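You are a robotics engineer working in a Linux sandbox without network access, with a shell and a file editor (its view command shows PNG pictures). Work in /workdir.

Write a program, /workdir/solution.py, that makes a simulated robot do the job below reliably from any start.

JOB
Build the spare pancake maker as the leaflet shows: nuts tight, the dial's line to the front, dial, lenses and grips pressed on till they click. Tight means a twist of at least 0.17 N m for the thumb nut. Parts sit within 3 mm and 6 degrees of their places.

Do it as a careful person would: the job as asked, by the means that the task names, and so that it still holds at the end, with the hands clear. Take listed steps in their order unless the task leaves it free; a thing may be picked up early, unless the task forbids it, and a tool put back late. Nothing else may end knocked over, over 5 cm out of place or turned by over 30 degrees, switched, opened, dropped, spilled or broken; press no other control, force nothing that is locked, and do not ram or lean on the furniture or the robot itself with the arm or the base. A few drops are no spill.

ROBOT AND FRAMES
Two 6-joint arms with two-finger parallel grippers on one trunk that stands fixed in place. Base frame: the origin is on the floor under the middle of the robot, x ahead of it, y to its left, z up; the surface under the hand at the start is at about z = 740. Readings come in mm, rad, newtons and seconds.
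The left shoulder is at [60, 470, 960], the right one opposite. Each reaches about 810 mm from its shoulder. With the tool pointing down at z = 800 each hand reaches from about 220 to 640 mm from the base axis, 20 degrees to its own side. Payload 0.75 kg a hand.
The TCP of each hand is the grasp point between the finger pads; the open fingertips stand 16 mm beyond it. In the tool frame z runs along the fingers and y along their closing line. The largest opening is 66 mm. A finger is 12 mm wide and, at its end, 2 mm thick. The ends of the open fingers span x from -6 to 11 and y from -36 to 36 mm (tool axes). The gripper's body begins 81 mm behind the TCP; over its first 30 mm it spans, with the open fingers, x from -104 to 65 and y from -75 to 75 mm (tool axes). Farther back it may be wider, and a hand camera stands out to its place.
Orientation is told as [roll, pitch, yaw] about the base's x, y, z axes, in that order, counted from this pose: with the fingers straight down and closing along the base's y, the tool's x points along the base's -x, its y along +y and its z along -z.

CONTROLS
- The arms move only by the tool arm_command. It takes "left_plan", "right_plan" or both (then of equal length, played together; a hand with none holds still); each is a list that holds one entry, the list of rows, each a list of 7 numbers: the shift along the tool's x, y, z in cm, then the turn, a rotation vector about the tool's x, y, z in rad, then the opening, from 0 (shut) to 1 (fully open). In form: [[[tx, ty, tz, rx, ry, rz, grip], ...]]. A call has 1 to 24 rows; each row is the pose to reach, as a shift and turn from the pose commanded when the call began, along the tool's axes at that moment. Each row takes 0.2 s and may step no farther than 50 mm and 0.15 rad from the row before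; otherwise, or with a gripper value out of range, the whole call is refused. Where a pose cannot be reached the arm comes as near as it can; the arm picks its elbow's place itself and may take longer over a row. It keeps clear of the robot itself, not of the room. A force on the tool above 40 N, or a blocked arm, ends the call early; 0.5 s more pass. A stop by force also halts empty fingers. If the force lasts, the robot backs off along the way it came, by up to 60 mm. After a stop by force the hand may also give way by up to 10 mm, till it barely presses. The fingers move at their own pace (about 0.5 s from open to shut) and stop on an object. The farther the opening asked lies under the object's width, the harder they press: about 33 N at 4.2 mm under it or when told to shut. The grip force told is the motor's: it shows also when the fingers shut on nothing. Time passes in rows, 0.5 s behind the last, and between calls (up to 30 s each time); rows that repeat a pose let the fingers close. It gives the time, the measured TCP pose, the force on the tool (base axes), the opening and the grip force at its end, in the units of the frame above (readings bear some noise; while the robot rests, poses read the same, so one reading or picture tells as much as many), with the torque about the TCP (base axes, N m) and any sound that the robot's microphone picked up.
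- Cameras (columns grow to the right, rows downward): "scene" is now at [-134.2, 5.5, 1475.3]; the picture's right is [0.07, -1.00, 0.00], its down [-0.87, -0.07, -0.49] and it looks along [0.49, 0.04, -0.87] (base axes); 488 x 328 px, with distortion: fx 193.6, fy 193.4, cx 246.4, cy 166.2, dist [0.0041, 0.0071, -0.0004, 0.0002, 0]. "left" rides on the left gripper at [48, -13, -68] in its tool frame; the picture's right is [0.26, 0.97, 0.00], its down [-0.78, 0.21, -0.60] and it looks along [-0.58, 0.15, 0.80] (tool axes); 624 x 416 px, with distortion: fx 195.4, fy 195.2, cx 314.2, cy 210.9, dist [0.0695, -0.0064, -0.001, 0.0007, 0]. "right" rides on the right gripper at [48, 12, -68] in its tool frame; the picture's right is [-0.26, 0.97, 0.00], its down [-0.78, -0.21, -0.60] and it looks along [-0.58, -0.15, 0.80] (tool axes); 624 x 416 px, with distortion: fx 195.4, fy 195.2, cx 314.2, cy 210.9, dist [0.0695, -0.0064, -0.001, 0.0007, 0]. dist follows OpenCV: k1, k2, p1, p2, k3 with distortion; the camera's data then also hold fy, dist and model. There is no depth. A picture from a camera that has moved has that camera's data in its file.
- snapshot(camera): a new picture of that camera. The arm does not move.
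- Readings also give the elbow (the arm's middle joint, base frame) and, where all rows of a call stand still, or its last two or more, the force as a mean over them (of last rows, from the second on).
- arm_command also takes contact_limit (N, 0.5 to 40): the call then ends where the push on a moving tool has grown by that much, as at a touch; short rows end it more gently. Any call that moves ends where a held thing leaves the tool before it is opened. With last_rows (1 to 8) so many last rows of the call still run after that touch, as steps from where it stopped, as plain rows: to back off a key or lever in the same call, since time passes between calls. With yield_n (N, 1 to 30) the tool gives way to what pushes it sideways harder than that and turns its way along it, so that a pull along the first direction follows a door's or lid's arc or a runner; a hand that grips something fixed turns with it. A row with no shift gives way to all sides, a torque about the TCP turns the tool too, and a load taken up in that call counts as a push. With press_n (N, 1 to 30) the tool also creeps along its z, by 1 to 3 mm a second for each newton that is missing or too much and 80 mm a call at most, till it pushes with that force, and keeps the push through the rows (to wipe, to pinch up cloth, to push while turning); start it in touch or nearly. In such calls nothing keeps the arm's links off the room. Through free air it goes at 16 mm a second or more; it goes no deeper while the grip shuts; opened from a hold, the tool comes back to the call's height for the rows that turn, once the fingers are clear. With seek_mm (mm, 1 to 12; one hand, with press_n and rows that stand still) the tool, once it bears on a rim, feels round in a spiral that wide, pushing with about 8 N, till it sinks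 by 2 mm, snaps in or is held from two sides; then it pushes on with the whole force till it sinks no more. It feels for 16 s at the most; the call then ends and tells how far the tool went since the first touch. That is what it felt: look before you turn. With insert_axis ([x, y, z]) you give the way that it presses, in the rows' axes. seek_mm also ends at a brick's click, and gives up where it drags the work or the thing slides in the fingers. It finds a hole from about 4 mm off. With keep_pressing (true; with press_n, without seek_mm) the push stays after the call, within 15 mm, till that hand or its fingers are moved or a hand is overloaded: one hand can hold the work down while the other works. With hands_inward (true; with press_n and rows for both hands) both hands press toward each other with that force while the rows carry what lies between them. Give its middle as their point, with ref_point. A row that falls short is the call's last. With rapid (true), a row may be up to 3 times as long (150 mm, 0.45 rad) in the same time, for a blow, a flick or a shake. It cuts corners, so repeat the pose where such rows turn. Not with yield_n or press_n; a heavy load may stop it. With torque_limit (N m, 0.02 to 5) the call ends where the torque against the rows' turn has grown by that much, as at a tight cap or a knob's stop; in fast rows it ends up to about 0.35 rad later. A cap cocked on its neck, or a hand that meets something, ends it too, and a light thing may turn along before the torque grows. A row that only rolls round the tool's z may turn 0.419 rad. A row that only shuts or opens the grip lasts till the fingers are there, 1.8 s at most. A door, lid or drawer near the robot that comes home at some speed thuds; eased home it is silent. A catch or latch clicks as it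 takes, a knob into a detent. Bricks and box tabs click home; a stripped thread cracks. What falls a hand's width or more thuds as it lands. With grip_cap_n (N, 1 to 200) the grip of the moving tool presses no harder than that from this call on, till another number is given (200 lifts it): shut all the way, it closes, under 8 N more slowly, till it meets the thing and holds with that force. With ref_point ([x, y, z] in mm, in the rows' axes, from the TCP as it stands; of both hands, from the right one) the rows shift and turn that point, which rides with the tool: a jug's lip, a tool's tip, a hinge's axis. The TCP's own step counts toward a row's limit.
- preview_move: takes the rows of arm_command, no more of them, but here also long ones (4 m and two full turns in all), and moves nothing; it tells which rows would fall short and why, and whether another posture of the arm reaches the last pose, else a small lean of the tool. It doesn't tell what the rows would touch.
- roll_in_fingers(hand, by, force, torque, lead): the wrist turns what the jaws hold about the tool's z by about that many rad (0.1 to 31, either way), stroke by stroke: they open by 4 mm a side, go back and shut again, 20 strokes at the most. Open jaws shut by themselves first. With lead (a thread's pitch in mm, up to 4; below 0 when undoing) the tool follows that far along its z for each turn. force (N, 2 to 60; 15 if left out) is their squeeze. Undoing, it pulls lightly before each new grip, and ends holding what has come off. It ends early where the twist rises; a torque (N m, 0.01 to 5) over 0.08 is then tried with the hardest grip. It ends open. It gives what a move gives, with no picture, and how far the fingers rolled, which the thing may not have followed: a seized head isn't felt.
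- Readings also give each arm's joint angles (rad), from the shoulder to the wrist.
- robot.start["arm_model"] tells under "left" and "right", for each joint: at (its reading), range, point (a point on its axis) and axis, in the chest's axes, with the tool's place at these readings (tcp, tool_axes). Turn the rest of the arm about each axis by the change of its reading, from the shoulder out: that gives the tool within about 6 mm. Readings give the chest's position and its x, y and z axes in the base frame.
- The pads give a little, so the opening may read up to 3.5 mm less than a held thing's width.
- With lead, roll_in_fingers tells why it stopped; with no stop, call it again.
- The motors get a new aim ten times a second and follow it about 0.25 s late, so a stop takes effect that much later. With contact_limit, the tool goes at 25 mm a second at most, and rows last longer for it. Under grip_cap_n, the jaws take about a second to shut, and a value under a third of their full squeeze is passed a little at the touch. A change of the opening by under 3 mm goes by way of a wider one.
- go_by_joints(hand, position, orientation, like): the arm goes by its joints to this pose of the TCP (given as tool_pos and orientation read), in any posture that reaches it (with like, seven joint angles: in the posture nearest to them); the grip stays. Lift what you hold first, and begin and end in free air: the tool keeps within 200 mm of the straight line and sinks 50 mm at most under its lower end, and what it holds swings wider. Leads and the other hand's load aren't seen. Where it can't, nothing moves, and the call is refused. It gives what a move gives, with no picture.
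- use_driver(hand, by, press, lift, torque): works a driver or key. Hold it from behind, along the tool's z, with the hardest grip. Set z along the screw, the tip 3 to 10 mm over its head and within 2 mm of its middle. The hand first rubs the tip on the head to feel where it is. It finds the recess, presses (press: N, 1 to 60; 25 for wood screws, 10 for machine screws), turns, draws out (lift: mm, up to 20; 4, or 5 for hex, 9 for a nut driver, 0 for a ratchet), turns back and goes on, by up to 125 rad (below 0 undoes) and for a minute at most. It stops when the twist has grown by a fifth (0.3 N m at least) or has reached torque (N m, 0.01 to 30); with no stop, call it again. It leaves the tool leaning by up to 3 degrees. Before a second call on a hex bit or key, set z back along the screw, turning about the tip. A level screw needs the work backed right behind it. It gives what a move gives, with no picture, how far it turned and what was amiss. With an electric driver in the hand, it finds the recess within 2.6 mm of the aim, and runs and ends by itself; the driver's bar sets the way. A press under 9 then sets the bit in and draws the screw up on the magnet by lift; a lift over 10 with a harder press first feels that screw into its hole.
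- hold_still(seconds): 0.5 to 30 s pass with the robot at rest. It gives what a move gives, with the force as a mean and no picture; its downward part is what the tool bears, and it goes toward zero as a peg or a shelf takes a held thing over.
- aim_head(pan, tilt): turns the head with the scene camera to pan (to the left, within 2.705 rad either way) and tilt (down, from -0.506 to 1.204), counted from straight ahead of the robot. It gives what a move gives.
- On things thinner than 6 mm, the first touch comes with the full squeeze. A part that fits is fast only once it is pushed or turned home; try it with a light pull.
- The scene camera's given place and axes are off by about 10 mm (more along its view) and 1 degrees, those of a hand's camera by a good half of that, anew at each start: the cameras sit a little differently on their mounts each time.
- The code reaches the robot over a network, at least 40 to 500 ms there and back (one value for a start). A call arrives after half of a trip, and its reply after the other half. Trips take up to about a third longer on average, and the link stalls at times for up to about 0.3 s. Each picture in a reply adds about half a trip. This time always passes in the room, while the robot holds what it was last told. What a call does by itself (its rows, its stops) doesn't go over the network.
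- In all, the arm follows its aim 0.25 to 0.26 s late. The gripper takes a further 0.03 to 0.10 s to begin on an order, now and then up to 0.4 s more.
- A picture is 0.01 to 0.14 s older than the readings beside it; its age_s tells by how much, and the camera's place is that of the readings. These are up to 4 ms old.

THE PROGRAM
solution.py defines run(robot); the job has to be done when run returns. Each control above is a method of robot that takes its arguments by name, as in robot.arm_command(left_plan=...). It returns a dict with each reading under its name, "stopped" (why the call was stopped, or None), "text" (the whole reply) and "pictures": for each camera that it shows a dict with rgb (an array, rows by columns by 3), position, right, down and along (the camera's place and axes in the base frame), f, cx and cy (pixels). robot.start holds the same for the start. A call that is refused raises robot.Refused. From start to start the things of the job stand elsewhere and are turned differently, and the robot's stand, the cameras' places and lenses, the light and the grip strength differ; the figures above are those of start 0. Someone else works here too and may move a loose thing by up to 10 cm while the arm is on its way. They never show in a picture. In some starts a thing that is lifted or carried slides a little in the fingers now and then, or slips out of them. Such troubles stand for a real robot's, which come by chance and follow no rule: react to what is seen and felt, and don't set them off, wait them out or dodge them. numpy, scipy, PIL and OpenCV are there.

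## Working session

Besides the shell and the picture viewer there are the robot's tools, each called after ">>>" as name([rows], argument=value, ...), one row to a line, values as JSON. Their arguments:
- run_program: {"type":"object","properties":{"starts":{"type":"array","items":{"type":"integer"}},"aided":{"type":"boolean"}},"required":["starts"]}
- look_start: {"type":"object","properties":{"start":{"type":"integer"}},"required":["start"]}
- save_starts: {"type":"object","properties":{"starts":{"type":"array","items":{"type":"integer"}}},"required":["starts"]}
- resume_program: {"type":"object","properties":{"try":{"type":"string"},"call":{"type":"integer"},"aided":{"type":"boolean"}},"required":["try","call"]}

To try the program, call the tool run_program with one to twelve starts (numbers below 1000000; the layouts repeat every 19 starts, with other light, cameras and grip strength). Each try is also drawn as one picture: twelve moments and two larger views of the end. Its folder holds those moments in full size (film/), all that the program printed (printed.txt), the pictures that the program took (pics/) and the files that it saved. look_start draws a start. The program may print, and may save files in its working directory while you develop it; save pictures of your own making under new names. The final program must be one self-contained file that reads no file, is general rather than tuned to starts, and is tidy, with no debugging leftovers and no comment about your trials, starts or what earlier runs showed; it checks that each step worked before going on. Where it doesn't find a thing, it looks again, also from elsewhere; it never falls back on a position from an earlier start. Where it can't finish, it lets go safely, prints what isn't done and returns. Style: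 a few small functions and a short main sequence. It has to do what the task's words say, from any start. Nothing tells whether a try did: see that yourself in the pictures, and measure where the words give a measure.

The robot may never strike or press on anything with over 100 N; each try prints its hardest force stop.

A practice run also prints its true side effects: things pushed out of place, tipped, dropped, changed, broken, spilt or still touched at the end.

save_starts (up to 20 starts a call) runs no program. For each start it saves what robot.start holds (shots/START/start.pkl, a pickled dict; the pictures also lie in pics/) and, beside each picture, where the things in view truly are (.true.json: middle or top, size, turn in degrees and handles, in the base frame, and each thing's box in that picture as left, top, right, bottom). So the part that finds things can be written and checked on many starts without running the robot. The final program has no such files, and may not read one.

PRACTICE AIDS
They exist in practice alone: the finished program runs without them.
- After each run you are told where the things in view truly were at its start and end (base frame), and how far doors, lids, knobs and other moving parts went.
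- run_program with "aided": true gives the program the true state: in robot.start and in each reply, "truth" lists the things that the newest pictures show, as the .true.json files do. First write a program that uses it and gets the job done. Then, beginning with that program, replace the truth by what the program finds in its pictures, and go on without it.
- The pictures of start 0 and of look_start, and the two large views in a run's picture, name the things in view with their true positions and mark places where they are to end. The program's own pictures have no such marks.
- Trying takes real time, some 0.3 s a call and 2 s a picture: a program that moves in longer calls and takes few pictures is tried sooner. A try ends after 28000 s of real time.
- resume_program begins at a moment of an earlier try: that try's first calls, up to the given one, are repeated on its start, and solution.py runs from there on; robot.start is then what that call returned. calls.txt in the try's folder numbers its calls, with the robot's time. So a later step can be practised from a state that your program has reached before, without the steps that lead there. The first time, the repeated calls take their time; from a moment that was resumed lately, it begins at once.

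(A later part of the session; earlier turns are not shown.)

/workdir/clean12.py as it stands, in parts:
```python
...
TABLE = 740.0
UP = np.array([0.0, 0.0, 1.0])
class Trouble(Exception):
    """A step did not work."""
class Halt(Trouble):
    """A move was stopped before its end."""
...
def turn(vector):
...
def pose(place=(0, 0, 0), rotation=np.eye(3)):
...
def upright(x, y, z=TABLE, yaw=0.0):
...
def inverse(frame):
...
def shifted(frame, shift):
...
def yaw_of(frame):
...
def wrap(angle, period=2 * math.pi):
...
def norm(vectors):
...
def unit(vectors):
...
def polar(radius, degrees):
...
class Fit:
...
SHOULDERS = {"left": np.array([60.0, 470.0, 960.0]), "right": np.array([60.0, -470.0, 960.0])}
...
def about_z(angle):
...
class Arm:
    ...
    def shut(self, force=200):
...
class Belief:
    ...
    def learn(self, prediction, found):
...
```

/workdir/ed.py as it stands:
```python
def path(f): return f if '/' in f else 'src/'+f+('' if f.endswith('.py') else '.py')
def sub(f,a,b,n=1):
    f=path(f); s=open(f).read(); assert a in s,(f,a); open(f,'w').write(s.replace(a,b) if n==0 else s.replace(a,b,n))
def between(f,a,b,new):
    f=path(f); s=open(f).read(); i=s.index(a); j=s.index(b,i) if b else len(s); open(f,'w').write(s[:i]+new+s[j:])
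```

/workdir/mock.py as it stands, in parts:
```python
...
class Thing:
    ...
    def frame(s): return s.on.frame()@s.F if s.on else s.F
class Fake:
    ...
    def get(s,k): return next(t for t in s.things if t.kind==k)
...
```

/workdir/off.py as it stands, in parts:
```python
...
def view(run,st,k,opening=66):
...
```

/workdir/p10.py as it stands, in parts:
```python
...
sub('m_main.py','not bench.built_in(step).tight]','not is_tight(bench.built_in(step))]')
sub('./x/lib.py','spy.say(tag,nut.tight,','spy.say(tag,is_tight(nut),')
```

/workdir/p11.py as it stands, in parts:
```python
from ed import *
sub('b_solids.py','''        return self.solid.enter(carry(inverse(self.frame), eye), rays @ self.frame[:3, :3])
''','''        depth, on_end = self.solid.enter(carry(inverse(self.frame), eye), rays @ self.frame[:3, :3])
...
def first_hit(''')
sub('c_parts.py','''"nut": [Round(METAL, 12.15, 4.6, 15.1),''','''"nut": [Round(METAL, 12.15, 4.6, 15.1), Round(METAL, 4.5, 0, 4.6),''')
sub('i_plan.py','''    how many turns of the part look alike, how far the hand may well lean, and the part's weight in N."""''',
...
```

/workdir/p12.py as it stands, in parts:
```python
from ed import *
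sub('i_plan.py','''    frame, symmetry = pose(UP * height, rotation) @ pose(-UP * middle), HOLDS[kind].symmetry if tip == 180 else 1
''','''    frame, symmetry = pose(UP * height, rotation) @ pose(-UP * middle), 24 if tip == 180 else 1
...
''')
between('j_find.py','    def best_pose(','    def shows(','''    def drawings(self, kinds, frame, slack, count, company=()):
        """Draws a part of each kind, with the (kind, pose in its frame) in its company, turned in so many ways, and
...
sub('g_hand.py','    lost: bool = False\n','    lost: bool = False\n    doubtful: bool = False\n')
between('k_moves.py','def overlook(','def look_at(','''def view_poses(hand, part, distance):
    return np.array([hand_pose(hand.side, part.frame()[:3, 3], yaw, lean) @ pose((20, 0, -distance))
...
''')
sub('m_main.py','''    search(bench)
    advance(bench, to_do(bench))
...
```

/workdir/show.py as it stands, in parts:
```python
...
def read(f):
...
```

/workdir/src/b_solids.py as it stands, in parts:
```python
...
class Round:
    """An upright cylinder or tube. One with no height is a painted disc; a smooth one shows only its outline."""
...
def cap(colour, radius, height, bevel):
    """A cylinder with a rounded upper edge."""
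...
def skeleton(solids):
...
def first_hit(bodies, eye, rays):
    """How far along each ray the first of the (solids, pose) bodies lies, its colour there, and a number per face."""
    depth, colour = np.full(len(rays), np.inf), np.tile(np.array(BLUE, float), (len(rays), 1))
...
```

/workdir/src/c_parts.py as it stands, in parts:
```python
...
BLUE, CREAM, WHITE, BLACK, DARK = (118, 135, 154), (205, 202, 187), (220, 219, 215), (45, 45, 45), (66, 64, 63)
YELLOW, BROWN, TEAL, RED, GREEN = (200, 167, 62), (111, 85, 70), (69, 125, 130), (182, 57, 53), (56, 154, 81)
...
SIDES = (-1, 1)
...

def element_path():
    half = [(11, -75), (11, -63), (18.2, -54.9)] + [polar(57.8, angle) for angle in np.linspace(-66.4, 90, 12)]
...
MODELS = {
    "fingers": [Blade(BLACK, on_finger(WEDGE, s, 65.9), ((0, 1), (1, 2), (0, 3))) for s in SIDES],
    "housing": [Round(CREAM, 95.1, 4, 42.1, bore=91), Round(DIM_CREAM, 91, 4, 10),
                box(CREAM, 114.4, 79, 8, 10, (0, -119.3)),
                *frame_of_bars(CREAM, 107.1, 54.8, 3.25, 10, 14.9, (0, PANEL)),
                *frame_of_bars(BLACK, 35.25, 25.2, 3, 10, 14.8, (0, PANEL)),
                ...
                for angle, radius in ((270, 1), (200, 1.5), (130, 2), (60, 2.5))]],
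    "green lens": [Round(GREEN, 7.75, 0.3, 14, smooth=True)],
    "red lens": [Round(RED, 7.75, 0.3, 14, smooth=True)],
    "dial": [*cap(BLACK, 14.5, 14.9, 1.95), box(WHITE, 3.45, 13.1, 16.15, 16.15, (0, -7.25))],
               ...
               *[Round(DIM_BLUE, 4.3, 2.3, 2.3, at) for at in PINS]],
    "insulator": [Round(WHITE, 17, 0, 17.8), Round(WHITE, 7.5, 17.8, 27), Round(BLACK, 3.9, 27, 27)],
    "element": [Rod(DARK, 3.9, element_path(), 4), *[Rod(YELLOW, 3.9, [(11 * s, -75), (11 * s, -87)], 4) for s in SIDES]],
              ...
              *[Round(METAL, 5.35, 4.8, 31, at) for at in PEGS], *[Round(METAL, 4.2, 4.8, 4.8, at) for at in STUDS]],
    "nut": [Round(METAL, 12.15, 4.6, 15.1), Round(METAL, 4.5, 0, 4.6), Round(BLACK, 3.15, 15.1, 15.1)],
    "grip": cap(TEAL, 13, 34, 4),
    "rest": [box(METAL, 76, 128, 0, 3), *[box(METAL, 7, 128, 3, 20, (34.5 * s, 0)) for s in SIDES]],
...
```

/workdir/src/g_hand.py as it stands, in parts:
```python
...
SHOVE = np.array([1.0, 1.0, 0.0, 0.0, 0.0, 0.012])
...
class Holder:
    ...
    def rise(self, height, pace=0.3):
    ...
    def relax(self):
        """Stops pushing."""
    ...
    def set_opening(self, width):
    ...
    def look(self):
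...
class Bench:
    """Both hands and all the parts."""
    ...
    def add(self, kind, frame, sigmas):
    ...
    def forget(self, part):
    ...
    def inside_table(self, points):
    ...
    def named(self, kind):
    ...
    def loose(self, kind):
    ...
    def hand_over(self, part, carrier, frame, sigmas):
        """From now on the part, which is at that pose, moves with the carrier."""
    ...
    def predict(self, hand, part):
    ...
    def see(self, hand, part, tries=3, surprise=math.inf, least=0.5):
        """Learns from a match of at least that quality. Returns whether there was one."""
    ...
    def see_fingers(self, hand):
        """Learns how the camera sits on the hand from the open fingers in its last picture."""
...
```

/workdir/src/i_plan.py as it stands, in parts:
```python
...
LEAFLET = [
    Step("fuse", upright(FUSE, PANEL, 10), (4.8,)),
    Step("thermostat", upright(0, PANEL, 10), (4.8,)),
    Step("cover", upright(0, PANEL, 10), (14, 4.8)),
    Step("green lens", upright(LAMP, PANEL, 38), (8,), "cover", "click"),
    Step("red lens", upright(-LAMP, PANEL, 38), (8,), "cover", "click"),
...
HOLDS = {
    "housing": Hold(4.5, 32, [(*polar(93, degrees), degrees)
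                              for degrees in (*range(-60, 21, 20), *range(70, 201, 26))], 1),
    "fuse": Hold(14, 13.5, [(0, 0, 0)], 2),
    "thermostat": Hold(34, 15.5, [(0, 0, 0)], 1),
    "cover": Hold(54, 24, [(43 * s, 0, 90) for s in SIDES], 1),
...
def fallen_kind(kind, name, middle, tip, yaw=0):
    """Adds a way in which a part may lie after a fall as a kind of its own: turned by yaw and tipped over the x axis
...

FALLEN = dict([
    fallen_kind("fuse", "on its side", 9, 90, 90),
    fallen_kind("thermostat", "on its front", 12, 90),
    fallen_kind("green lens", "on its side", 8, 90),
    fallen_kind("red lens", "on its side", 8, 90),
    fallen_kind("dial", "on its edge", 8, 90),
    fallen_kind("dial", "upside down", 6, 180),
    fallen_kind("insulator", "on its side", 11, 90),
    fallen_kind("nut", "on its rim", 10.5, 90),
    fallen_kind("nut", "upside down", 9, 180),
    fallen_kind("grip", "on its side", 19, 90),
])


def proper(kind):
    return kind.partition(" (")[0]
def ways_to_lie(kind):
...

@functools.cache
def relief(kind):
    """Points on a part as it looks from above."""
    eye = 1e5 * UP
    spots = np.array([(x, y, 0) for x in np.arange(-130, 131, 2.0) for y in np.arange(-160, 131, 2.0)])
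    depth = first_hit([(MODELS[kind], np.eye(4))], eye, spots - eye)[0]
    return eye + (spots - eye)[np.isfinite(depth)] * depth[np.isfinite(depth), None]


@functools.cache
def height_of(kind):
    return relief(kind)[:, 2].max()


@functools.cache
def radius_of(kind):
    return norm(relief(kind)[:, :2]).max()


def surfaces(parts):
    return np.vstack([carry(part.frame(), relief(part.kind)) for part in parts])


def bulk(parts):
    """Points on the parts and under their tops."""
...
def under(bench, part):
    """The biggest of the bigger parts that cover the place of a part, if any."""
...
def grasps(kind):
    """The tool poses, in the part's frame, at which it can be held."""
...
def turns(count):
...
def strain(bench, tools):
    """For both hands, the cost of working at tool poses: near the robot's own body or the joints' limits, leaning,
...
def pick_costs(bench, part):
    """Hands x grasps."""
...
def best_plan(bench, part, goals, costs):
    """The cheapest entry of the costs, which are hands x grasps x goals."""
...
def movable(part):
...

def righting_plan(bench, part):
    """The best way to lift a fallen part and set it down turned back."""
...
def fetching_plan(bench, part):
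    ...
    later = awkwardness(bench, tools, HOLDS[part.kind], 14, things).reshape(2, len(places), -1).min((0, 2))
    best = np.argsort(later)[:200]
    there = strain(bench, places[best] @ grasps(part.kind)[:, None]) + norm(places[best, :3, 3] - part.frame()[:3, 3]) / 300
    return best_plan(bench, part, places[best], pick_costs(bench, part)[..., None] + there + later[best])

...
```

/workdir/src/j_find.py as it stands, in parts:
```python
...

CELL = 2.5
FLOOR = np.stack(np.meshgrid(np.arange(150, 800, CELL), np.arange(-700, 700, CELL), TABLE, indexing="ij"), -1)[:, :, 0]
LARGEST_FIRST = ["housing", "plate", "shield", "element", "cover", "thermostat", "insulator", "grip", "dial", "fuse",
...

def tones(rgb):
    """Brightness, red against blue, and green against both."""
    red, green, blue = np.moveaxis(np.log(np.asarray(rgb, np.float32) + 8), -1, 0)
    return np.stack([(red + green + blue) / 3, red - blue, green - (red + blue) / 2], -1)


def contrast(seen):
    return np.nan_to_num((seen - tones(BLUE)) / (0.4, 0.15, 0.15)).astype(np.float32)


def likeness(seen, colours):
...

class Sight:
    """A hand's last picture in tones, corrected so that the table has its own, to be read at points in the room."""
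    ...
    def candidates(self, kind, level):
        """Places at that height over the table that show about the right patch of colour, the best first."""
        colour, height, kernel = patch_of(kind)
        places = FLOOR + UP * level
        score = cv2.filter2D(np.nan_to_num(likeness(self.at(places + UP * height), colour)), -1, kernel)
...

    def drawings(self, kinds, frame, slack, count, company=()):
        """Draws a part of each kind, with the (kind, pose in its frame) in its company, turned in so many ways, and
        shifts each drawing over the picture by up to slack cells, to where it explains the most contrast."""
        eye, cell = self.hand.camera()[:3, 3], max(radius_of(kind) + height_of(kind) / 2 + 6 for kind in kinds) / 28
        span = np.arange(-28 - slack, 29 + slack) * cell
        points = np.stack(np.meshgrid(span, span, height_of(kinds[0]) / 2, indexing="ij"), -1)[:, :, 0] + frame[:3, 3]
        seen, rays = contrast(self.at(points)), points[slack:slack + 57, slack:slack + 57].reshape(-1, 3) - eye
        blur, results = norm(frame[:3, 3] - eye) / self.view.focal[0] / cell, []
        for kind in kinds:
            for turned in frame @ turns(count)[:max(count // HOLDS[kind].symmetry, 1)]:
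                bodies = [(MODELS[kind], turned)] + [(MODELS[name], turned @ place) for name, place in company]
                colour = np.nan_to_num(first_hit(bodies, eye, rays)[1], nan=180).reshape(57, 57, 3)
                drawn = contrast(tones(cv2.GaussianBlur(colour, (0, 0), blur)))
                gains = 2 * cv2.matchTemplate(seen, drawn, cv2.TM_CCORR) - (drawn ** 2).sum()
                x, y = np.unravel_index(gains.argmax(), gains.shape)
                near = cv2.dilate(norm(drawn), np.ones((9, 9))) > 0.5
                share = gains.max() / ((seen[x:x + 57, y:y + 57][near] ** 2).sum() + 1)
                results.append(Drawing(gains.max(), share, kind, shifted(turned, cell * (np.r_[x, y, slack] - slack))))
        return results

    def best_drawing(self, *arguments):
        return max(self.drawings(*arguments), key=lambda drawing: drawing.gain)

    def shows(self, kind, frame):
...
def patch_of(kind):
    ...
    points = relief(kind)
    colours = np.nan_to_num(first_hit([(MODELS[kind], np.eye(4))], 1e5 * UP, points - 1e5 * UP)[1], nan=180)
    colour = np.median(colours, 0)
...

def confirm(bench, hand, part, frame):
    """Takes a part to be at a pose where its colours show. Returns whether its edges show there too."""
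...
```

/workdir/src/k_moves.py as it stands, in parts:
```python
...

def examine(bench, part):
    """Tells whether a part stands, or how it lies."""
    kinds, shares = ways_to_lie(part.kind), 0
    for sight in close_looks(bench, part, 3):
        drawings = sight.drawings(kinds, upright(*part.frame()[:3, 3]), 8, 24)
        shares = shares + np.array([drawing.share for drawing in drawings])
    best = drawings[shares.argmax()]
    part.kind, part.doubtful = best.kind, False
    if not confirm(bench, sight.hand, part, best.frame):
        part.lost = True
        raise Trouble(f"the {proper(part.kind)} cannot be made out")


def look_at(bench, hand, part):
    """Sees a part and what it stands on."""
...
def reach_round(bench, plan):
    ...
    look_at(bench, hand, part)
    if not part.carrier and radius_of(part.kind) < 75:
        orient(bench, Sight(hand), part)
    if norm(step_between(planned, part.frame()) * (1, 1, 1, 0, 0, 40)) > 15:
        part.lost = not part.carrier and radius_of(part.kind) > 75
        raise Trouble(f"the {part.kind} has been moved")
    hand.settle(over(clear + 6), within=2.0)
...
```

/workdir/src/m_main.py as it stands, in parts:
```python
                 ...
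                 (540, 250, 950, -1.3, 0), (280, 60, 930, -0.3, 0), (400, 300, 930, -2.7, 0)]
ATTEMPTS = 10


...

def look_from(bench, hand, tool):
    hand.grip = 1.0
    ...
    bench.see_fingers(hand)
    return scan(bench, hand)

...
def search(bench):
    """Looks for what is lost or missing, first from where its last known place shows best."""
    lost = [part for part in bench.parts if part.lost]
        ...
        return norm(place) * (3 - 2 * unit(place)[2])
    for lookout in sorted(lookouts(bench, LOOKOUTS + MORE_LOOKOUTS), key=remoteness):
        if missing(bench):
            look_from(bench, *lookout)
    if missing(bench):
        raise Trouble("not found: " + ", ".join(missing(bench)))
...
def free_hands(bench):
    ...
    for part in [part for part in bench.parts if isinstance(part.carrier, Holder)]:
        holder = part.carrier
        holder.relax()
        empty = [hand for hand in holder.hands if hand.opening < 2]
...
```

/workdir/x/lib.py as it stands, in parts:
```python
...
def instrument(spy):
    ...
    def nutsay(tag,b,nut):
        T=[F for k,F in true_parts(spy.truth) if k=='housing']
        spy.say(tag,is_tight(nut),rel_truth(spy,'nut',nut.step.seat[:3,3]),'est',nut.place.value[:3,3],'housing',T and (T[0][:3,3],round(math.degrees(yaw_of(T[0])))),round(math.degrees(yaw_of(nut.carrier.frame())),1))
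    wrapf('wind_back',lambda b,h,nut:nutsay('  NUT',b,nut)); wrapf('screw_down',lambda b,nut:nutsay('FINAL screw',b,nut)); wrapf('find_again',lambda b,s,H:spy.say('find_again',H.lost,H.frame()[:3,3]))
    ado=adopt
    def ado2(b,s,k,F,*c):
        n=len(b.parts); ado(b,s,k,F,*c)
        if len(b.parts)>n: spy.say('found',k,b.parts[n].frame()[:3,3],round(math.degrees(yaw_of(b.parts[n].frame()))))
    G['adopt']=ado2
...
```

```bash
cd /workdir && export OMP_NUM_THREADS=1 && cp -r src src_old13 && cat all17.sh t27.py && cat > p13.py <<'E'
from ed import *
# ---- models
sub('c_parts.py','''def element_path():''','''def socket(radius, colour=BLACK):
    """A hole in the underside."""
    return Round(colour, radius, -0.1, -0.1)


def element_path():''')
sub('c_parts.py','''    "green lens": [Round(GREEN, 7.75, 0.3, 14, smooth=True)],
    "red lens": [Round(RED, 7.75, 0.3, 14, smooth=True)],''','''    "green lens": [Round(GREEN, 7.75, 0.3, 14, smooth=True), socket(3.3, 0.45 * np.array(GREEN))],
    "red lens": [Round(RED, 7.75, 0.3, 14, smooth=True), socket(3.3, 0.6 * np.array(RED))],''')
sub('c_parts.py','Round(BLACK, 3.9, 27, 27)],','Round(BLACK, 3.9, 27, 27), socket(3.9)],')
sub('c_parts.py','Round(BLACK, 3.15, 15.1, 15.1)],','Round(BLACK, 3.15, 15.1, 15.1), socket(3.15)],')
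sub('c_parts.py','"grip": cap(TEAL, 13, 34, 4),','"grip": [*cap(TEAL, 13, 34, 4), socket(5.5)],')
sub('b_solids.py','''    """How far along each ray the first of the (solids, pose) bodies lies, its colour there, and a number per face."""''',
'''    """How far along each ray the first of the (solids, pose) bodies lies, its colour there, and a number per face:
    0 for none, and an even one for a side."""''')
# ---- ways to lie
between('i_plan.py','FALLEN = dict([','def proper(kind):','''FALLEN = dict([
    fallen_kind("fuse", "on its side", 9, 90, 90),
    fallen_kind("thermostat", "on its front", 12, 90),
    fallen_kind("insulator", "on its side", 11, 90),
    fallen_kind("nut", "aslant", 9.5, 31),
    *[fallen_kind(kind, name, middle, tip)
      for kind, middle in (("green lens", 8), ("red lens", 8), ("dial", 7), ("nut", 10), ("grip", 18))
      for name, tip in (("on its side", 90), ("upside down", 180))],
])


''')
between('i_plan.py','@functools.cache\ndef rightings(kind):','def righting_plan','''@functools.cache
def rightings(kind):
    """The ways to turn a fallen part back about the closing line, by a quarter turn at most: the grasps, the poses
    in which the part then touches the origin, and the costs of falling short."""
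    points, axis, ways = skeleton(MODELS[kind]), FALLEN[kind][:3, 2], []
    needed = min(math.acos(axis[2]), math.pi / 2)
    for (number, grasp), side, less in itertools.product(enumerate(grasps(kind)), SIDES, (0, 0.14, 0.28, 0.42)):
        rotation = turn(grasp[:3, 1] * side * (needed - less))
        short = math.acos(np.clip(rotation[2] @ axis, -1, 1)) - (math.acos(axis[2]) - needed)
        if short < 0.43 and rotation[2] @ grasp[:3, 2] < -0.62:
            ways.append((number, pose(-UP * (points @ rotation[2]).min(), rotation), 20 * short ** 2))
    return tuple(np.array(column) for column in zip(*ways))


def open_places(bench, part):
    """Poses on the table with room all round, well off the robot's body, and the points of the things about."""
    others = [other for other in bench.parts if other is not part]
    spots = set_down_spots(bench, part, [(*other.frame()[:2, 3], radius_of(other.kind)) for other in others
                                         if movable(other)])
    spots = spots[(spots[:, 2] == TABLE) & (spots[:, 0] > 380) & (bench.inside_table(spots) > 50)]
    return np.vstack([pose(spot) @ turns(8) for spot in spots]), bulk(others)


''')
sub('i_plan.py','''    best = np.argsort(later)[:200]
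    there = strain(bench, places[best] @ grasps(part.kind)[:, None]) + norm(places[best, :3, 3] - part.frame()[:3, 3]) / 300
    return best_plan(bench, part, places[best], pick_costs(bench, part)[..., None] + there + later[best])''',
'''    later += norm(places[:, :3, 3] - part.frame()[:3, 3]) / 300
    best = np.argsort(later)[:200]
    there = strain(bench, places[best] @ grasps(part.kind)[:, None])
    return best_plan(bench, part, places[best], pick_costs(bench, part)[..., None] + there + later[best])''')
# ---- drawings
between('j_find.py','def contrast(seen):','class Sight:','''def contrast(seen, ground):
    return np.nan_to_num((seen - ground) / (0.4, 0.15, 0.15)).astype(np.float32)


def likeness(seen, colour):
    vivid = norm(tones(colour)[1:] - tones(BLUE)[1:])
    return np.exp(-0.5 * (((seen - tones(colour)) / ((0.45, 0.07, 0.06) + vivid * np.array((0, 0.22, 0.2)))) ** 2).sum(-1))


def draw(bodies, eye, rays, ground):
    """The contrast of bodies with the ground along rays. The sides of metal parts mirror the ground."""
    _, colour, face = first_hit(bodies, eye, rays)
    drawn = contrast(tones(np.nan_to_num(colour, nan=SHEEN)), ground)
    drawn[np.isnan(colour[:, 0]) & (face % 2 == 0)] = (-1.1, 0, 0)
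    return drawn * (face > 0)[:, None]


def fine(image):
    return image - cv2.GaussianBlur(image, (0, 0), 4)


@dataclass
class Drawing:
    """How much of a picture's contrast a part at a pose explains, what share of the contrast round it that is,
    and how well the fine detail agrees."""
    gain: float
    share: float
    detail: float
    kind: str
    frame: np.ndarray


''')
sub('j_find.py','CELL = 2.5\n','CELL, SHEEN = 2.5, 180\n')
sub('j_find.py','1e5 * UP)[1], nan=180)','1e5 * UP)[1], nan=SHEEN)')
between('j_find.py','    def drawings(self','    def best_drawing','''    def drawings(self, kinds, frame, slack, count, company=()):
        """Draws a part of each kind, with the (kind, pose in its frame) in its company, turned in so many ways, and
        shifts each drawing over the picture by up to slack cells, to where it explains the most contrast.
        A part that may have fallen, and so is of several kinds, need not lie on the table."""
        eye, cell = self.hand.camera()[:3, 3], max(radius_of(kind) + height_of(kind) / 2 + 6 for kind in kinds) / 28
        span = np.arange(-28 - slack, 29 + slack) * cell
        points = np.stack(np.meshgrid(span, span, height_of(kinds[0]) / 2, indexing="ij"), -1)[:, :, 0] + frame[:3, 3]
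        ground = np.nanmedian(self.at(points), (0, 1)) if len(kinds) > 1 else tones(BLUE)
        seen, rays = contrast(self.at(points), ground), points[slack:slack + 57, slack:slack + 57].reshape(-1, 3) - eye
        blur, results = norm(frame[:3, 3] - eye) / self.view.focal[0] / cell, []
        for kind in kinds:
            for turned in frame @ turns(count)[:max(count // HOLDS[kind].symmetry, 1)]:
                bodies = [(MODELS[kind], turned)] + [(MODELS[name], turned @ place) for name, place in company]
                drawn = cv2.GaussianBlur(draw(bodies, eye, rays, ground).reshape(57, 57, 3), (0, 0), blur)
                gains = 2 * cv2.matchTemplate(seen, drawn, cv2.TM_CCORR) - (drawn ** 2).sum()
                x, y = np.unravel_index(gains.argmax(), gains.shape)
                near = cv2.dilate(norm(drawn), np.ones((9, 9))) > 0.5
                results.append(Drawing(gains.max(), gains.max() / ((seen[x:x + 57, y:y + 57][near] ** 2).sum() + 1),
                                       cv2.matchTemplate(fine(seen), fine(drawn), cv2.TM_CCORR_NORMED).max(),
                                       kind, shifted(turned, cell * (np.r_[x, y, slack] - slack))))
        return results

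''')
E
python p13.py && grep -n "nan_to_num" src/j_find.py
```

```text
export OMP_NUM_THREADS=1
python t27.py 017:22 017:35 017:27 017:30 > v/o1.txt 2>&1 &  python t27.py 017:20 017:24 017:32 017:37 > v/o2.txt 2>&1; wait; cat v/o1.txt v/o2.txt
from show import *
import time
V=int(os.environ.get('V',0))
class R:
    def snapshot(s,camera): return {'pictures':{camera:s.pic}}
fit0=fit; last=[None]
def fit(*a,**k):
    last[0]=fit0(*a,**k); return last[0]
import dev; dev.fit=fit
ad=adopt
def adopt2(b,h,k,F):
    n=len(b.parts); sc=h.best_pose(k,F,0,1)[0]; ad(b,h,k,F); out.append(f"{'+' if len(b.parts)>n else '-'}{k[:5]}({sc:.2f},{last[0].quality:.2f})")
ims=[]
def adopt3(b,h,k,F):
    cam=h.hand.camera(); adopt2(b,h,k,F)
    if k in os.environ.get('K','').split(','):
        f=last[0]; half=radius_of(k)*2.0*195/f.frame[2,3]; c=h.view.project(carry(f.frame,(0,0,height_of(k)/2))); sc=100/half
        a=overlay(h.view,r.pic['rgb'],[(MODELS[k],f.frame)],sc,(2*half,2*half,*c)); a0=overlay(h.view,r.pic['rgb'],[(MODELS[k],inverse(cam)@F)],sc,(2*half,2*half,*c))
        a=np.vstack([cv2.resize(x,(170,170)) for x in (a0,a)]); cv2.putText(a,run[4:]+out[-1],(0,12),0,0.42,(255,255,0)); ims.append(a)
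dev.adopt=adopt3
o0=orient
def orient2(b,s,p):
    y=yaw_of(p.frame()); o0(b,s,p); d=math.degrees(wrap(yaw_of(p.frame())-y))
    if abs(d)>8: out.append(f'-TURN {p.kind} {d:.0f}')
dev.orient=orient2
for run in sys.argv[1:]:
    L=logs(run); r=R(); r.start=L[0]['start']; b=Bench(r); P=[e for e in L if e['tag']=='pic'][:12]; t=time.time(); T=true_parts(sum([e['truth'] for e in L if e.get('truth')][:13],[])); fq=[]
    print('==',run)
    for e in P:
        h=b.hands[e['h']=='right']; h.joints,h.opening,r.pic=e['joints'],e['opening'],picture(e); h.look(); out=[]
        fq.append(b.see_fingers(h)); scan(b,h)
        if out and (V or any(o[0]=='-' for o in out)): print('  ',e['pic'],*[o for o in out if V or o[0]=='-'])
    bad=[]; E=[]
    for p in b.parts:
        if p.kind=='rest': continue
        F=p.frame(); G=min([G for k,G in T if k==p.kind],key=lambda G:norm(G[:3,3]-F[:3,3])); d=F[:3,3]-G[:3,3]; y=math.degrees(wrap(yaw_of(F)-yaw_of(G),2*math.pi/HOLDS[p.kind].symmetry)); E.append(d)
        if norm(d)>25 or abs(y)>8: bad.append((p.kind,d.round(),round(y)))
    print('  missing',dict(missing(b)),'bad',bad,'err',np.median(E,0),np.std(E,0),'fq',np.min(fq).round(2),f'{time.time()-t:.0f}s',flush=True)
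if ims: save('v/a.png',grid(ims[:24],8))
18:    return np.nan_to_num((seen - ground) / (0.4, 0.15, 0.15)).astype(np.float32)
29:    drawn = contrast(tones(np.nan_to_num(colour, nan=SHEEN)), ground)
70:        score = cv2.filter2D(np.nan_to_num(likeness(self.at(places + UP * height), colour)), -1, kernel)
118:    colours = np.nan_to_num(first_hit([(MODELS[kind], np.eye(4))], 1e5 * UP, points - 1e5 * UP)[1], nan=SHEEN)
```

```bash
cd /workdir && export OMP_NUM_THREADS=1 && cat > p14.py <<'E'
from ed import *
sub('j_find.py','''        """Places at that height over the table that show about the right patch of colour, the best first."""
        colour, height, kernel = patch_of(kind)
        places = FLOOR + UP * level''','''        """Places at that level that show about the right patch of colour, the best first."""
        colour, height, kernel = patch_of(kind)
        places = FLOOR + UP * (level - TABLE)''')
sub('j_find.py','''    return np.exp(-0.5 * (((seen - tones(colour)) / ((0.45, 0.07, 0.06) + vivid * np.array((0, 0.22, 0.2)))) ** 2).sum(-1))''',
'''    return np.exp(-0.5 * norm((seen - tones(colour)) / (0.45, 0.07 + 0.22 * vivid, 0.06 + 0.2 * vivid)) ** 2)''')
between('j_find.py','def confirm(',None,'''def confirm(bench, hand, part, frame, least=0.5):
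    """Takes a part to be at a pose where its colours show. Returns whether its edges show there too."""
    bench.hand_over(part, part.carrier, frame, (100, 100, 0.3, 0.002, 0.002, 0.1))
    prediction = bench.predict(hand, part)
    line_of_sight = unit(inverse(prediction[0])[:3, 3])
    across = (np.eye(3) - np.outer(line_of_sight, line_of_sight)) / (2 + radius_of(part.kind) / 15) ** 2
    bench.belief.learn(prediction, Fit(prediction[0], np.pad(across, (0, 3)), 0.0))
    return bench.see(hand, part, 5, least=least)


def adopt(bench, sight, drawing, floor, company):
    """Takes on a new part if it can be confirmed."""
    part = bench.add(drawing.kind, drawing.frame, np.zeros(6))
    part.carrier, part.doubtful = under(bench, part), bench.table_edges is not None
    for name, place in company:
        bench.add(name, place, np.zeros(6)).carrier = part
    if bool(part.carrier) == (floor > TABLE) and confirm(bench, sight.hand, part, drawing.frame):
        orient(bench, sight, part)
    else:
        bench.forget(part)


def discover(bench, sight, kind, floor, height=0.0, company=()):
    """Looks for parts of a kind at a height over a floor, where the known parts leave that floor bare."""
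    eye, found = sight.hand.camera()[:3, 3], []
    kinds = [kind] if bench.table_edges is None else ways_to_lie(kind)

    def bare(place):
        rays = place + [(*polar(radius_of(kind) / 2, angle), patch_of(kind)[1]) for angle in range(0, 360, 45)] - eye
        known = [(MODELS[part.kind], part.frame()) for part in bench.parts if (part.kind, kind) != ("rest", "element")]
        levels = np.maximum(eye[2] + first_hit(known, eye, rays)[0] * rays[:, 2], TABLE)
        return (np.abs(levels - floor) < 1.5).mean() > 0.7
    for place in sight.candidates(kind, floor + height):
        if len(found) < 5 and sight.shows(kind, pose(place)) > 0.6 and bare(place):
            found.append(sight.best_drawing(kinds, pose(place), 8, 24, company))
    for drawing in sorted(found, key=lambda drawing: -drawing.share):
        in_full_view = sight.shows(drawing.kind, drawing.frame) > 0.85
        if drawing.share > 0.3 and missing(bench)[kind] and in_full_view and bare(drawing.frame[:3, 3]):
            adopt(bench, sight, drawing, floor, company)


def discover_element(bench, sight, kind, floor):
    """The element lies on its rest at first. Once it has left that, it may also lie flat."""
    height, taken = height_of("rest"), bench.loose("rest")
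    discover(bench, sight, kind, floor, height, [] if taken else [("rest", pose(-UP * height))])
    if taken and missing(bench)[kind]:
        discover(bench, sight, kind, floor)


def find_again(bench, sight, housing):
    """Looks for the housing, with all that is built into it, round where it was."""
    before = housing.frame()
    best = sight.best_drawing(["housing"], before, 16, 48, company_of(bench, housing))
    plausible = best.share > 0.3 and sight.shows("housing", best.frame) > 0.6
    if plausible and not confirm(bench, sight.hand, housing, best.frame):
        bench.hand_over(housing, None, before, 20 * SHOVE)


def scan(bench, hand, floors):
    """Matches the known parts to the hand's last picture, and looks on the floors for those that are missing.
    What was taken for a small part on the table, but belongs to a big one, is forgotten."""
    sight = Sight(hand)
    for kind in LARGEST_FIRST:
        for part in bench.loose(kind):
            if part.lost:
                find_again(bench, sight, part)
            elif sight.shows(kind, part.frame()) > 0.5:
                bench.see(hand, part, 4, 40)
    for kind, floor in itertools.product(LARGEST_FIRST * (not any(part.lost for part in bench.parts)), floors):
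        for part in bench.loose(kind):
            if not part.carrier and under(bench, part):
                bench.forget(part)
        if missing(bench)[kind]:
            (discover_element if kind == "element" else discover)(bench, sight, kind, floor)
    return sight
''')
sub('m_main.py','def look_from(bench, hand, tool):','def look_from(bench, hand, tool, floors=(TABLE,)):')
sub('m_main.py','return scan(bench, hand)','return scan(bench, hand, floors)')
sub('m_main.py','''    """Looks for what is lost or missing, first from where its last known place shows best."""''','''    """Looks for what is lost or missing, first from where its last known place shows best: on the table, and
    failing that in the big parts."""''')
sub('m_main.py','''    for lookout in sorted(lookouts(bench, LOOKOUTS + MORE_LOOKOUTS), key=remoteness):
        if missing(bench):
            look_from(bench, *lookout)
''','''    nearest = sorted(lookouts(bench, LOOKOUTS + MORE_LOOKOUTS), key=remoteness)
    trays = [part.frame()[2, 3] + TRAYS[part.kind] for part in bench.parts if part.kind in TRAYS]
    for floors, lookout in itertools.product(([TABLE], trays), nearest):
        if missing(bench):
            look_from(bench, *lookout, floors)
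''')
sub('m_main.py','ATTEMPTS = 10\n','TRAYS = {"housing": 10, "shield": 2.3, "plate": 5, "cover": 28}\nATTEMPTS = 10\n')
sub('m_main.py','''        holder = part.carrier
        holder.relax()''','''        holder, part.doubtful = part.carrier, True
        holder.relax()''')
between('k_moves.py','def examine(','def look_at(','''def examine(bench, part):
    """Tells whether a part stands, which is the likelier, or how it lies."""
    kinds, scores = ways_to_lie(part.kind), 0
    for sight in close_looks(bench, part, 3):
        drawings = sight.drawings(kinds, upright(*part.frame()[:3, 3]), 8, 24)
        scores = scores + np.array([drawing.detail + 0.015 * (drawing.kind == kinds[0]) for drawing in drawings])
    best = drawings[scores.argmax()]
    part.kind, part.doubtful = best.kind, False
    if not confirm(bench, sight.hand, part, best.frame, 0.38):
        part.lost = True
        raise Trouble(f"the {proper(part.kind)} cannot be made out")


''')
sub('k_moves.py','    if not part.carrier and radius_of(part.kind) < 75:\n','    if not part.carrier and radius_of(part.kind) < 75 and part.kind not in FALLEN:\n')
sub('k_moves.py','''        part.lost = not part.carrier
        raise Trouble(f"the fingers missed''','''        part.lost, part.doubtful = not part.carrier, True
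        raise Trouble(f"the fingers missed''')
sub('./x/lib.py','''    def ado2(b,s,k,F,*c):
        n=len(b.parts); ado(b,s,k,F,*c)
        if len(b.parts)>n: spy.say('found',k,b.parts[n].frame()[:3,3],round(math.degrees(yaw_of(b.parts[n].frame()))))''','''    def ado2(b,s,d,*c):
        n=len(b.parts); ado(b,s,d,*c)
        if len(b.parts)>n: spy.say('found',d.kind,b.parts[n].frame()[:3,3],round(math.degrees(yaw_of(b.parts[n].frame()))),f'share {d.share:.2f} detail {d.detail:.2f}')
        elif b.table_edges is not None: spy.say('  rejected',d.kind,d.frame[:3,3],f'share {d.share:.2f} detail {d.detail:.2f}')''')
E
python p14.py && cat > t64.py <<'E'
# survey replay on recorded runs: python t64.py SRC run...
import sys,pickle,glob,time
exec(compile(''.join(open(f).read() for f in sorted(glob.glob(f'/workdir/{sys.argv[1]}/[a-y]_*.py'))+['/workdir/x/lib.py']),'sol','exec'))
def records(run,n=12):
    f=open(f'/workdir/runs/{run}/log.pkl','rb'); R=[]
    while sum(r['tag']=='pic' for r in R)<n: R.append(pickle.load(f))
    return R
class Rb:
    def snapshot(s,camera): return {'pictures':{camera:s.pic}}
for run in sys.argv[2:]:
    L=records(run); r=Rb(); r.start=L[0]['start']; b=Bench(r); P=[e for e in L if e['tag']=='pic']; t=time.time(); T=true_parts(sum([e['truth'] for e in P if e.get('truth')],[])); when={}
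    for e in P:
        h=b.hands[e['h']=='right']; h.joints,h.opening=e['joints'],e['opening']; r.pic=dict(e['data'],rgb=cv2.imdecode(e['data']['rgb'],1)); h.look(); b.see_fingers(h)
        scan(b,h,*[[TABLE]]*(sys.argv[1]=='src'))
        for p in b.parts: when.setdefault(p,e['pic'])
    bad=[]
    for p in b.parts:
        if p.kind=='rest': continue
        F=p.frame(); G=min([G for k,G in T if k==p.kind],key=lambda G:norm(G[:3,3]-F[:3,3])); d=F[:3,3]-G[:3,3]; y=math.degrees(wrap(yaw_of(F)-yaw_of(G),2*math.pi/HOLDS[p.kind].symmetry))
        if norm(d)>25 or abs(y)>8: bad.append((p.kind,d.round(),round(y)))
    print(run,'missing',dict(missing(b)),'bad',bad,'late',sum(when[p] for p in b.parts),'dropped',len(when)-len(b.parts),f'{time.time()-t:.0f}s',flush=True)
E
R=$(cd runs; ls -d 024_* 027_*); (python t64.py src_old12 $R > v/o1.txt 2>&1 &) ; python t64.py src $R > v/o2.txt 2>&1; sleep 3; paste -d'\n' v/o1.txt v/o2.txt | cut -c1-200
```

```text
Still running in the background as job /tmp/bash_jobs.1000/3114397c2544 (pid 12340).
```

```bash
cat /tmp/bash_jobs.1000/3114397c2544/stdout; cd /workdir
```

```text
024_start39 missing {'housing': 1} bad [('insulator', array([-26., 260.,  -0.]), -6), ('grip', array([-111.,  -67.,    0.]), -4)] late 56 dropped 0 55s
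024_start39 missing {'housing': 1} bad [('insulator', array([-25., 260.,  -0.]), -6), ('grip', array([-111.,  -66.,    0.]), -1)] late 56 dropped 0 58s
024_start41 missing {} bad [] late 71 dropped 0 30s
024_start41 missing {} bad [] late 71 dropped 1 32s
024_start42 missing {} bad [] late 80 dropped 2 42s
024_start42 missing {} bad [] late 80 dropped 2 45s
024_start43 missing {} bad [] late 71 dropped 0 24s
024_start43 missing {} bad [('dial', array([0., 6., 0.]), 35)] late 69 dropped 0 25s
024_start46 missing {} bad [] late 68 dropped 0 27s
024_start46 missing {} bad [] late 68 dropped 0 28s
024_start47 missing {} bad [('grip', array([ 67., -24.,   0.]), 0)] late 54 dropped 0 24s
024_start47 missing {} bad [('grip', array([ 61., -28.,   0.]), 2)] late 54 dropped 0 25s
024_start49 missing {} bad [] late 76 dropped 2 41s
024_start49 missing {} bad [] late 76 dropped 2 43s
024_start52 missing {} bad [] late 62 dropped 1 23s
024_start52 missing {} bad [] late 62 dropped 1 24s
024_start53 missing {} bad [] late 73 dropped 1 27s
024_start53 missing {} bad [] late 73 dropped 1 28s
024_start54 missing {} bad [] late 55 dropped 0 26s
024_start54 missing {} bad [('element', array([ 19., -17.,  -0.]), -1)] late 55 dropped 0 27s
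027_start57 missing {} bad [('grip', array([-113.,   37.,    0.]), -6)] late 77 dropped 0 29s
027_start57 missing {} bad [('grip', array([-112.,   37.,    0.]), -6)] late 77 dropped 0 30s
027_start59 missing {} bad [] late 76 dropped 0 23s
027_start59 missing {} bad [] late 76 dropped 0 25s
027_start62 missing {} bad [('dial', array([-4.,  1., -0.]), 10)] late 69 dropped 0 26s
027_start62 missing {} bad [('dial', array([-4.,  3., -0.]), 79)] late 67 dropped 0 27s
027_start63 missing {} bad [] late 70 dropped 2 42s
027_start63 missing {} bad [] late 70 dropped 2 44s
027_start64 missing {'red lens': 1} bad [('grip', array([ 35., -68.,  -0.]), 3)] late 68 dropped 0 26s
027_start64 missing {'red lens': 1} bad [('grip', array([ 35., -68.,  -0.]), 3)] late 68 dropped 0 27s
027_start67 missing {} bad [('grip', array([-86.,  -8.,   0.]), 4)] late 64 dropped 0 25s
027_start67 missing {} bad [('grip', array([-86.,  -8.,   0.]), 3)] late 64 dropped 0 26s
027_start69 missing {} bad [('grip', array([-73.,  49.,   0.]), 2)] late 66 dropped 0 26s
027_start69 missing {} bad [('grip', array([-73.,  49.,   0.]), 1)] late 66 dropped 0 29s
027_start70 missing {} bad [('grip', array([61., 10.,  0.]), 0)] late 75 dropped 0 23s
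027_start70 missing {} bad [('grip', array([62., 10.,  0.]), 0)] late 75 dropped 0 24s
027_start74 missing {} bad [] late 67 dropped 0 29s
027_start74 missing {} bad [] late 67 dropped 0 30s
027_start75 missing {} bad [] late 61 dropped 0 24s
027_start75 missing {} bad [] late 61 dropped 0 24s
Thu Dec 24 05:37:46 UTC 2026
```

```bash
cd /workdir && export OMP_NUM_THREADS=1 && cat > p15.py <<'E'
from ed import *
between('j_find.py','def tones(rgb):','def contrast(','''def tones(rgb):
    """Brightness, red against blue, and green against both."""
    return np.log(np.asarray(rgb, np.float32) + 8) @ TONES.T


def colour_of(tone):
    return np.exp(np.linalg.solve(TONES, tone)) - 8


''')
sub('j_find.py','CELL, SHEEN = 2.5, 180\n','CELL, SHEEN = 2.5, 180\nTONES = np.array([(1 / 3, 1 / 3, 1 / 3), (1, 0, -1), (-0.5, 1, -0.5)], np.float32)\n')
sub('j_find.py','(seen - ground) / (0.4','(seen - tones(ground)) / (0.4')
between('j_find.py','def draw(','def fine(','''def draw(bodies, eye, rays, ground):
    """The colours of bodies on a ground along rays. The sides of metal parts mirror the ground."""
    _, colour, face = first_hit(bodies, eye, rays)
    metal = np.where(face[:, None] % 2, SHEEN, 0.63 * np.array(ground))
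    return np.where(face[:, None] > 0, np.where(np.isnan(colour), metal, colour), ground)


''')
sub('j_find.py','ground = np.nanmedian(self.at(points), (0, 1)) if len(kinds) > 1 else tones(BLUE)','ground = colour_of(np.nanmedian(self.at(points), (0, 1))) if len(kinds) > 1 else BLUE')
sub('j_find.py','''                drawn = cv2.GaussianBlur(draw(bodies, eye, rays, ground).reshape(57, 57, 3), (0, 0), blur)
''','''                colours = cv2.GaussianBlur(draw(bodies, eye, rays, ground).reshape(57, 57, 3), (0, 0), blur)
                drawn = contrast(tones(colours), ground)
''')
sub('j_find.py','''    colours = np.nan_to_num(first_hit([(MODELS[kind], np.eye(4))], 1e5 * UP, points - 1e5 * UP)[1], nan=SHEEN)''','''    colours = draw([(MODELS[kind], np.eye(4))], 1e5 * UP, points - 1e5 * UP, BLUE)''')
E
python p15.py; cat > t65.py <<'E'
from t60 import *
def judge(tr):
    r=tr[0][1]; kinds=ways_to_lie(r['kind']); S=0
    for h,rr in tr:
        D=Sight(h).drawings(kinds,upright(*r['frame'][:3,3]),8,24); S=S+np.array([d.detail for d in D])/len(tr)
    res={}; t=r['truth'][1] if r['truth'] else 0; lab='aslant' if 20<t<50 else label(r) if r['truth'] else 'up'
    for d,s in zip(D,S):
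        A=(d.frame@FALLEN.get(d.kind,np.eye(4)))[:3,2]
        k='up' if A[2]>.9 else 'aslant' if A[2]>.5 else 'down' if A[2]<-.9 else 'side' if lab!='side' or 'axis' not in r or A[:2]@unit(r['axis'][:2])>.9 else 'flip' if A[:2]@unit(r['axis'][:2])<-.9 else 'other'
        res[k]=max(res.get(k,-9),s)
    rival=max((k for k in res if k!=lab),key=res.get); return lab,res.get(lab,0),res.get(lab,0)-res[rival],rival
for tr in triples(sys.argv[1:]):
    r=tr[0][1]; lab,s,m,rival=judge(tr); print(f"{r['pic']} {proper(r['kind'])} {lab} {s:.2f} {m:+.3f} {rival}",end=' | ')
print()
if len(sys.argv)==1:
    M={}
    for p,r in pickle.load(open('ups.pkl','rb')): M.setdefault(r['kind'],[]).append(judge([(H(p,r),r)])[1:])
    for k,v in M.items(): print(k,'score',np.percentile([x[0] for x in v],(0,50)),'margin',np.percentile([x[1] for x in v],(0,10,50))*1000,min(v,key=lambda x:x[1])[2])
E
(python t64.py src 024_start43 024_start54 027_start62 027_start64 024_start41 > v/o1.txt 2>&1 &) ; python t65.py 031_start0 031_start5; python t65.py; sleep 60; cat v/o1.txt
```

```text
20 nut side 0.58 +0.181 flip | 33 grip side 0.74 +0.038 flip | 41 grip up 0.74 +0.211 down | 49 red lens side 0.89 -0.002 flip | 57 red lens up 0.89 -0.002 down | 65 nut side 0.67 +0.221 flip | 73 nut down 0.72 +0.125 up | 84 nut side 0.60 +0.223 flip | 92 nut up 0.77 +0.090 down | 18 insulator side 0.72 +0.130 flip | 26 insulator up 0.84 +0.379 side | 34 green lens side 0.81 +0.026 flip | 42 green lens up 0.82 +0.018 down | 51 dial side 0.64 +0.003 flip | 

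fuse score [0.8 0.9] margin [109.01 166.34 199.6 ] side
thermostat score [0.5  0.78] margin [202.37 275.42 366.97] side
green lens score [0.7  0.81] margin [ 8.89 15.92 23.41] down
red lens score [0.8  0.84] margin [-7.57 -2.02  4.04] down
dial score [0.56 0.83] margin [171.94 186.93 225.47] down
grip score [0.49 0.81] margin [ 97.63 151.62 259.5 ] side
nut score [0.4  0.79] margin [-36.42 -30.87   0.54] aslant
insulator score [0.58 0.79] margin [214.85 249.76 312.04] side
024_start43 missing {} bad [] late 71 dropped 0 27s
024_start54 missing {} bad [] late 55 dropped 0 27s
027_start62 missing {} bad [('dial', array([-5., -2., -0.]), 9)] late 69 dropped 0 26s
027_start64 missing {'red lens': 1} bad [('grip', array([ 35., -68.,  -0.]), 3)] late 68 dropped 0 25s
```

```bash
cd /workdir && export OMP_NUM_THREADS=1 && cat > x/e14.py <<'E'

MAXT=30
PLANS={0:([11,12,13,14],{'nut':[('table',.75,8),('plate',.5,30),None,('plate',1.1,25)],'grip':[('plate',.5,30)]}),
       1:([0,1,6,7,8],{'fuse':[('table',.6,70)],'thermostat':[('table',.5,70)],'insulator':[('bowl',.2,65),None,('bowl',.9,65)]})}
def tweak(spy,G):
    steps,drops=PLANS[START%2]
    G['to_do']=lambda b:[s for s in to_do0(b) if LEAFLET.index(s) in steps]
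    G['is_tight']=lambda nut:True
    def tr(kind,near):
        T=[t for t in spy.truth or [] if NAMES.get(t['name'],('',))[0]==kind]
        t=min(T,key=lambda t:norm(np.array(t['centre'][:2])-near[:2]),default=None)
        return t and (t['centre'],t['tilt'],t['yaw'])
    cl=close_looks
    def cl2(b,part,count):
        for s in cl(b,part,count):
            t=tr(proper(part.kind),part.frame()[:3,3])
            spy.keep(tag='close',pic=spy.pics,h=s.hand.side,cam=s.hand.camera(),mount=s.hand.mount.value,cast=s.hand.cast,frame=part.frame(),kind=part.kind,truth=t)
            yield s
        spy.say('EXAMINE',part.kind,part.frame()[:3,3],'truth',t)
    G['close_looks']=cl2
    lower0=G['lower']
    def lower2(b,hand,step,seat):
        drop=drops.get(step.kind) and drops[step.kind].pop(0)
        if not drop: return lower0(b,hand,step,seat)
        where,tilt,height=drop; part=hand.held; H=b.named('housing').frame()
        if where=='table':
            P=open_places(b,part)[0][:,:3,3]; spot=P[norm(P-part.frame()[:3,3]).argmin()]
        else: spot=H[:3,3]+UP*(47 if where=='plate' else 12)+np.r_[unit(SHOULDERS[hand.side][:2]-H[:2,3])*(35 if where=='plate' else 40),0]
        frames=np.array([pose(spot+UP*height,about_z(y)@turn(s*tilt*part.frame()[:3,:3].T@hand.frame()[:3,1])) for y in np.arange(24)*math.pi/12 for s in SIDES])
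        tools=frames@inverse(part.place.value); c=strain(b,tools)[b.hands.index(hand)]
        spy.say('==== DROP',step.kind,drop,spot,c.min()); travel(b,hand,tools[c.argmin()]); hand.set_opening(66); hand.rise(25); hand.shut()
        raise Halt('dropped on purpose')
    G['lower']=lower2
E
(X=/workdir/x/e14.py timeout 280 python mock.py 0 > /tmp/m0.txt 2>&1 &) ; X=/workdir/x/e14.py timeout 280 python mock.py 5 > /tmp/m5.txt 2>&1; sleep 20; cat /tmp/m0.txt /tmp/m5.txt | cut -c1-200;  for s in 0 5; do grep -E "DROP|found|EXAMINE|  is |stand_up|FINAL|!!|END|Error|reject" mock/m_start${s}_/trace.txt | sed -n '17,60p' | cut -c1-170; done
```

```text
Setback: dropped on purpose
Setback: the fuse does not sit right
Setback: the fingers missed the fuse
Setback: the fingers missed the fuse
Setback: the fingers missed the fuse
Setback: the fingers missed the fuse
Setback: the fingers missed the fuse
Setback: the fingers missed the fuse
Setback: the fingers missed the fuse
Setback: the fingers missed the fuse
Not done: fuse, thermostat, shield, insulator, insulator
5 [] t 441 unused [] not in: ['thermostat', 'cover', 'shield', 'insulator', 'insulator', 'insulator', 'element', 'plate', 'dial', 'red lens', 'green lens', 'nut', 'grip', 'nut', 'grip'] nuts [0, 0] cp
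[23 p9 45s] found nut [ 442.2 -196.1 740. ] 0 share 0.93 detail 0.85
[23 p9 45s] found grip [ 416.7 -326.2 740. ] 0 share 0.99 detail 0.93
[40 p15 77s] ==== DROP fuse ('table', 0.6, 70) [390. 175. 740.] 2.160611729824046
[45 p15 89s] !!!! TROUBLE dropped on purpose ['work', 'advance', 'fit_part']
[49 p16 98s] found fuse [389.5 174.8 740. ] 135 share 0.95 detail 0.88
[57 p19 120s] EXAMINE fuse [389.5 174.8 740. ] truth ([387.7273938957847, 169.26687792312728, 740.0], 0, -45.20120150904337)
[82 p26 158s] !!!! TROUBLE the fuse does not sit right ['work', 'advance', 'fit_part']
[89 p28 171s] !!!! TROUBLE the fingers missed the fuse ['work', 'advance', 'fit_part', 'pick', 'grasp']
[101 p31 198s] EXAMINE fuse [475. 102.6 750. ] truth ([472.64668697093464, 95.75138582745953, 750.0], 0, 81.92838073420153)
[108 p33 210s] !!!! TROUBLE the fingers missed the fuse ['work', 'advance', 'fit_part', 'pick', 'grasp']
[119 p36 235s] EXAMINE fuse [475.2 101.9 749.9] truth ([472.64668697093464, 95.75138582745953, 750.0], 0, 81.92838073420153)
[125 p38 244s] !!!! TROUBLE the fingers missed the fuse ['work', 'advance', 'fit_part', 'pick', 'grasp']
[137 p41 271s] EXAMINE fuse [475. 101.6 749.9] truth ([472.64668697093464, 95.75138582745953, 750.0], 0, 81.92838073420153)
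[144 p43 283s] !!!! TROUBLE the fingers missed the fuse ['work', 'advance', 'fit_part', 'pick', 'grasp']
[155 p46 308s] EXAMINE fuse [475.4 101.8 749.8] truth ([472.64668697093464, 95.75138582745953, 750.0], 0, 81.92838073420153)
[161 p48 316s] !!!! TROUBLE the fingers missed the fuse ['work', 'advance', 'fit_part', 'pick', 'grasp']
[173 p51 343s] EXAMINE fuse [475. 101.6 749.8] truth ([472.64668697093464, 95.75138582745953, 750.0], 0, 81.92838073420153)
[180 p53 356s] !!!! TROUBLE the fingers missed the fuse ['work', 'advance', 'fit_part', 'pick', 'grasp']
[191 p56 380s] EXAMINE fuse [475.4 101.8 749.7] truth ([472.64668697093464, 95.75138582745953, 750.0], 0, 81.92838073420153)
[197 p58 389s] !!!! TROUBLE the fingers missed the fuse ['work', 'advance', 'fit_part', 'pick', 'grasp']
[209 p61 416s] EXAMINE fuse [475. 101.6 749.7] truth ([472.64668697093464, 95.75138582745953, 750.0], 0, 81.92838073420153)
[216 p63 428s] !!!! TROUBLE the fingers missed the fuse ['work', 'advance', 'fit_part', 'pick', 'grasp']
[223 p63 441s] END wall 64 cpu 64
```

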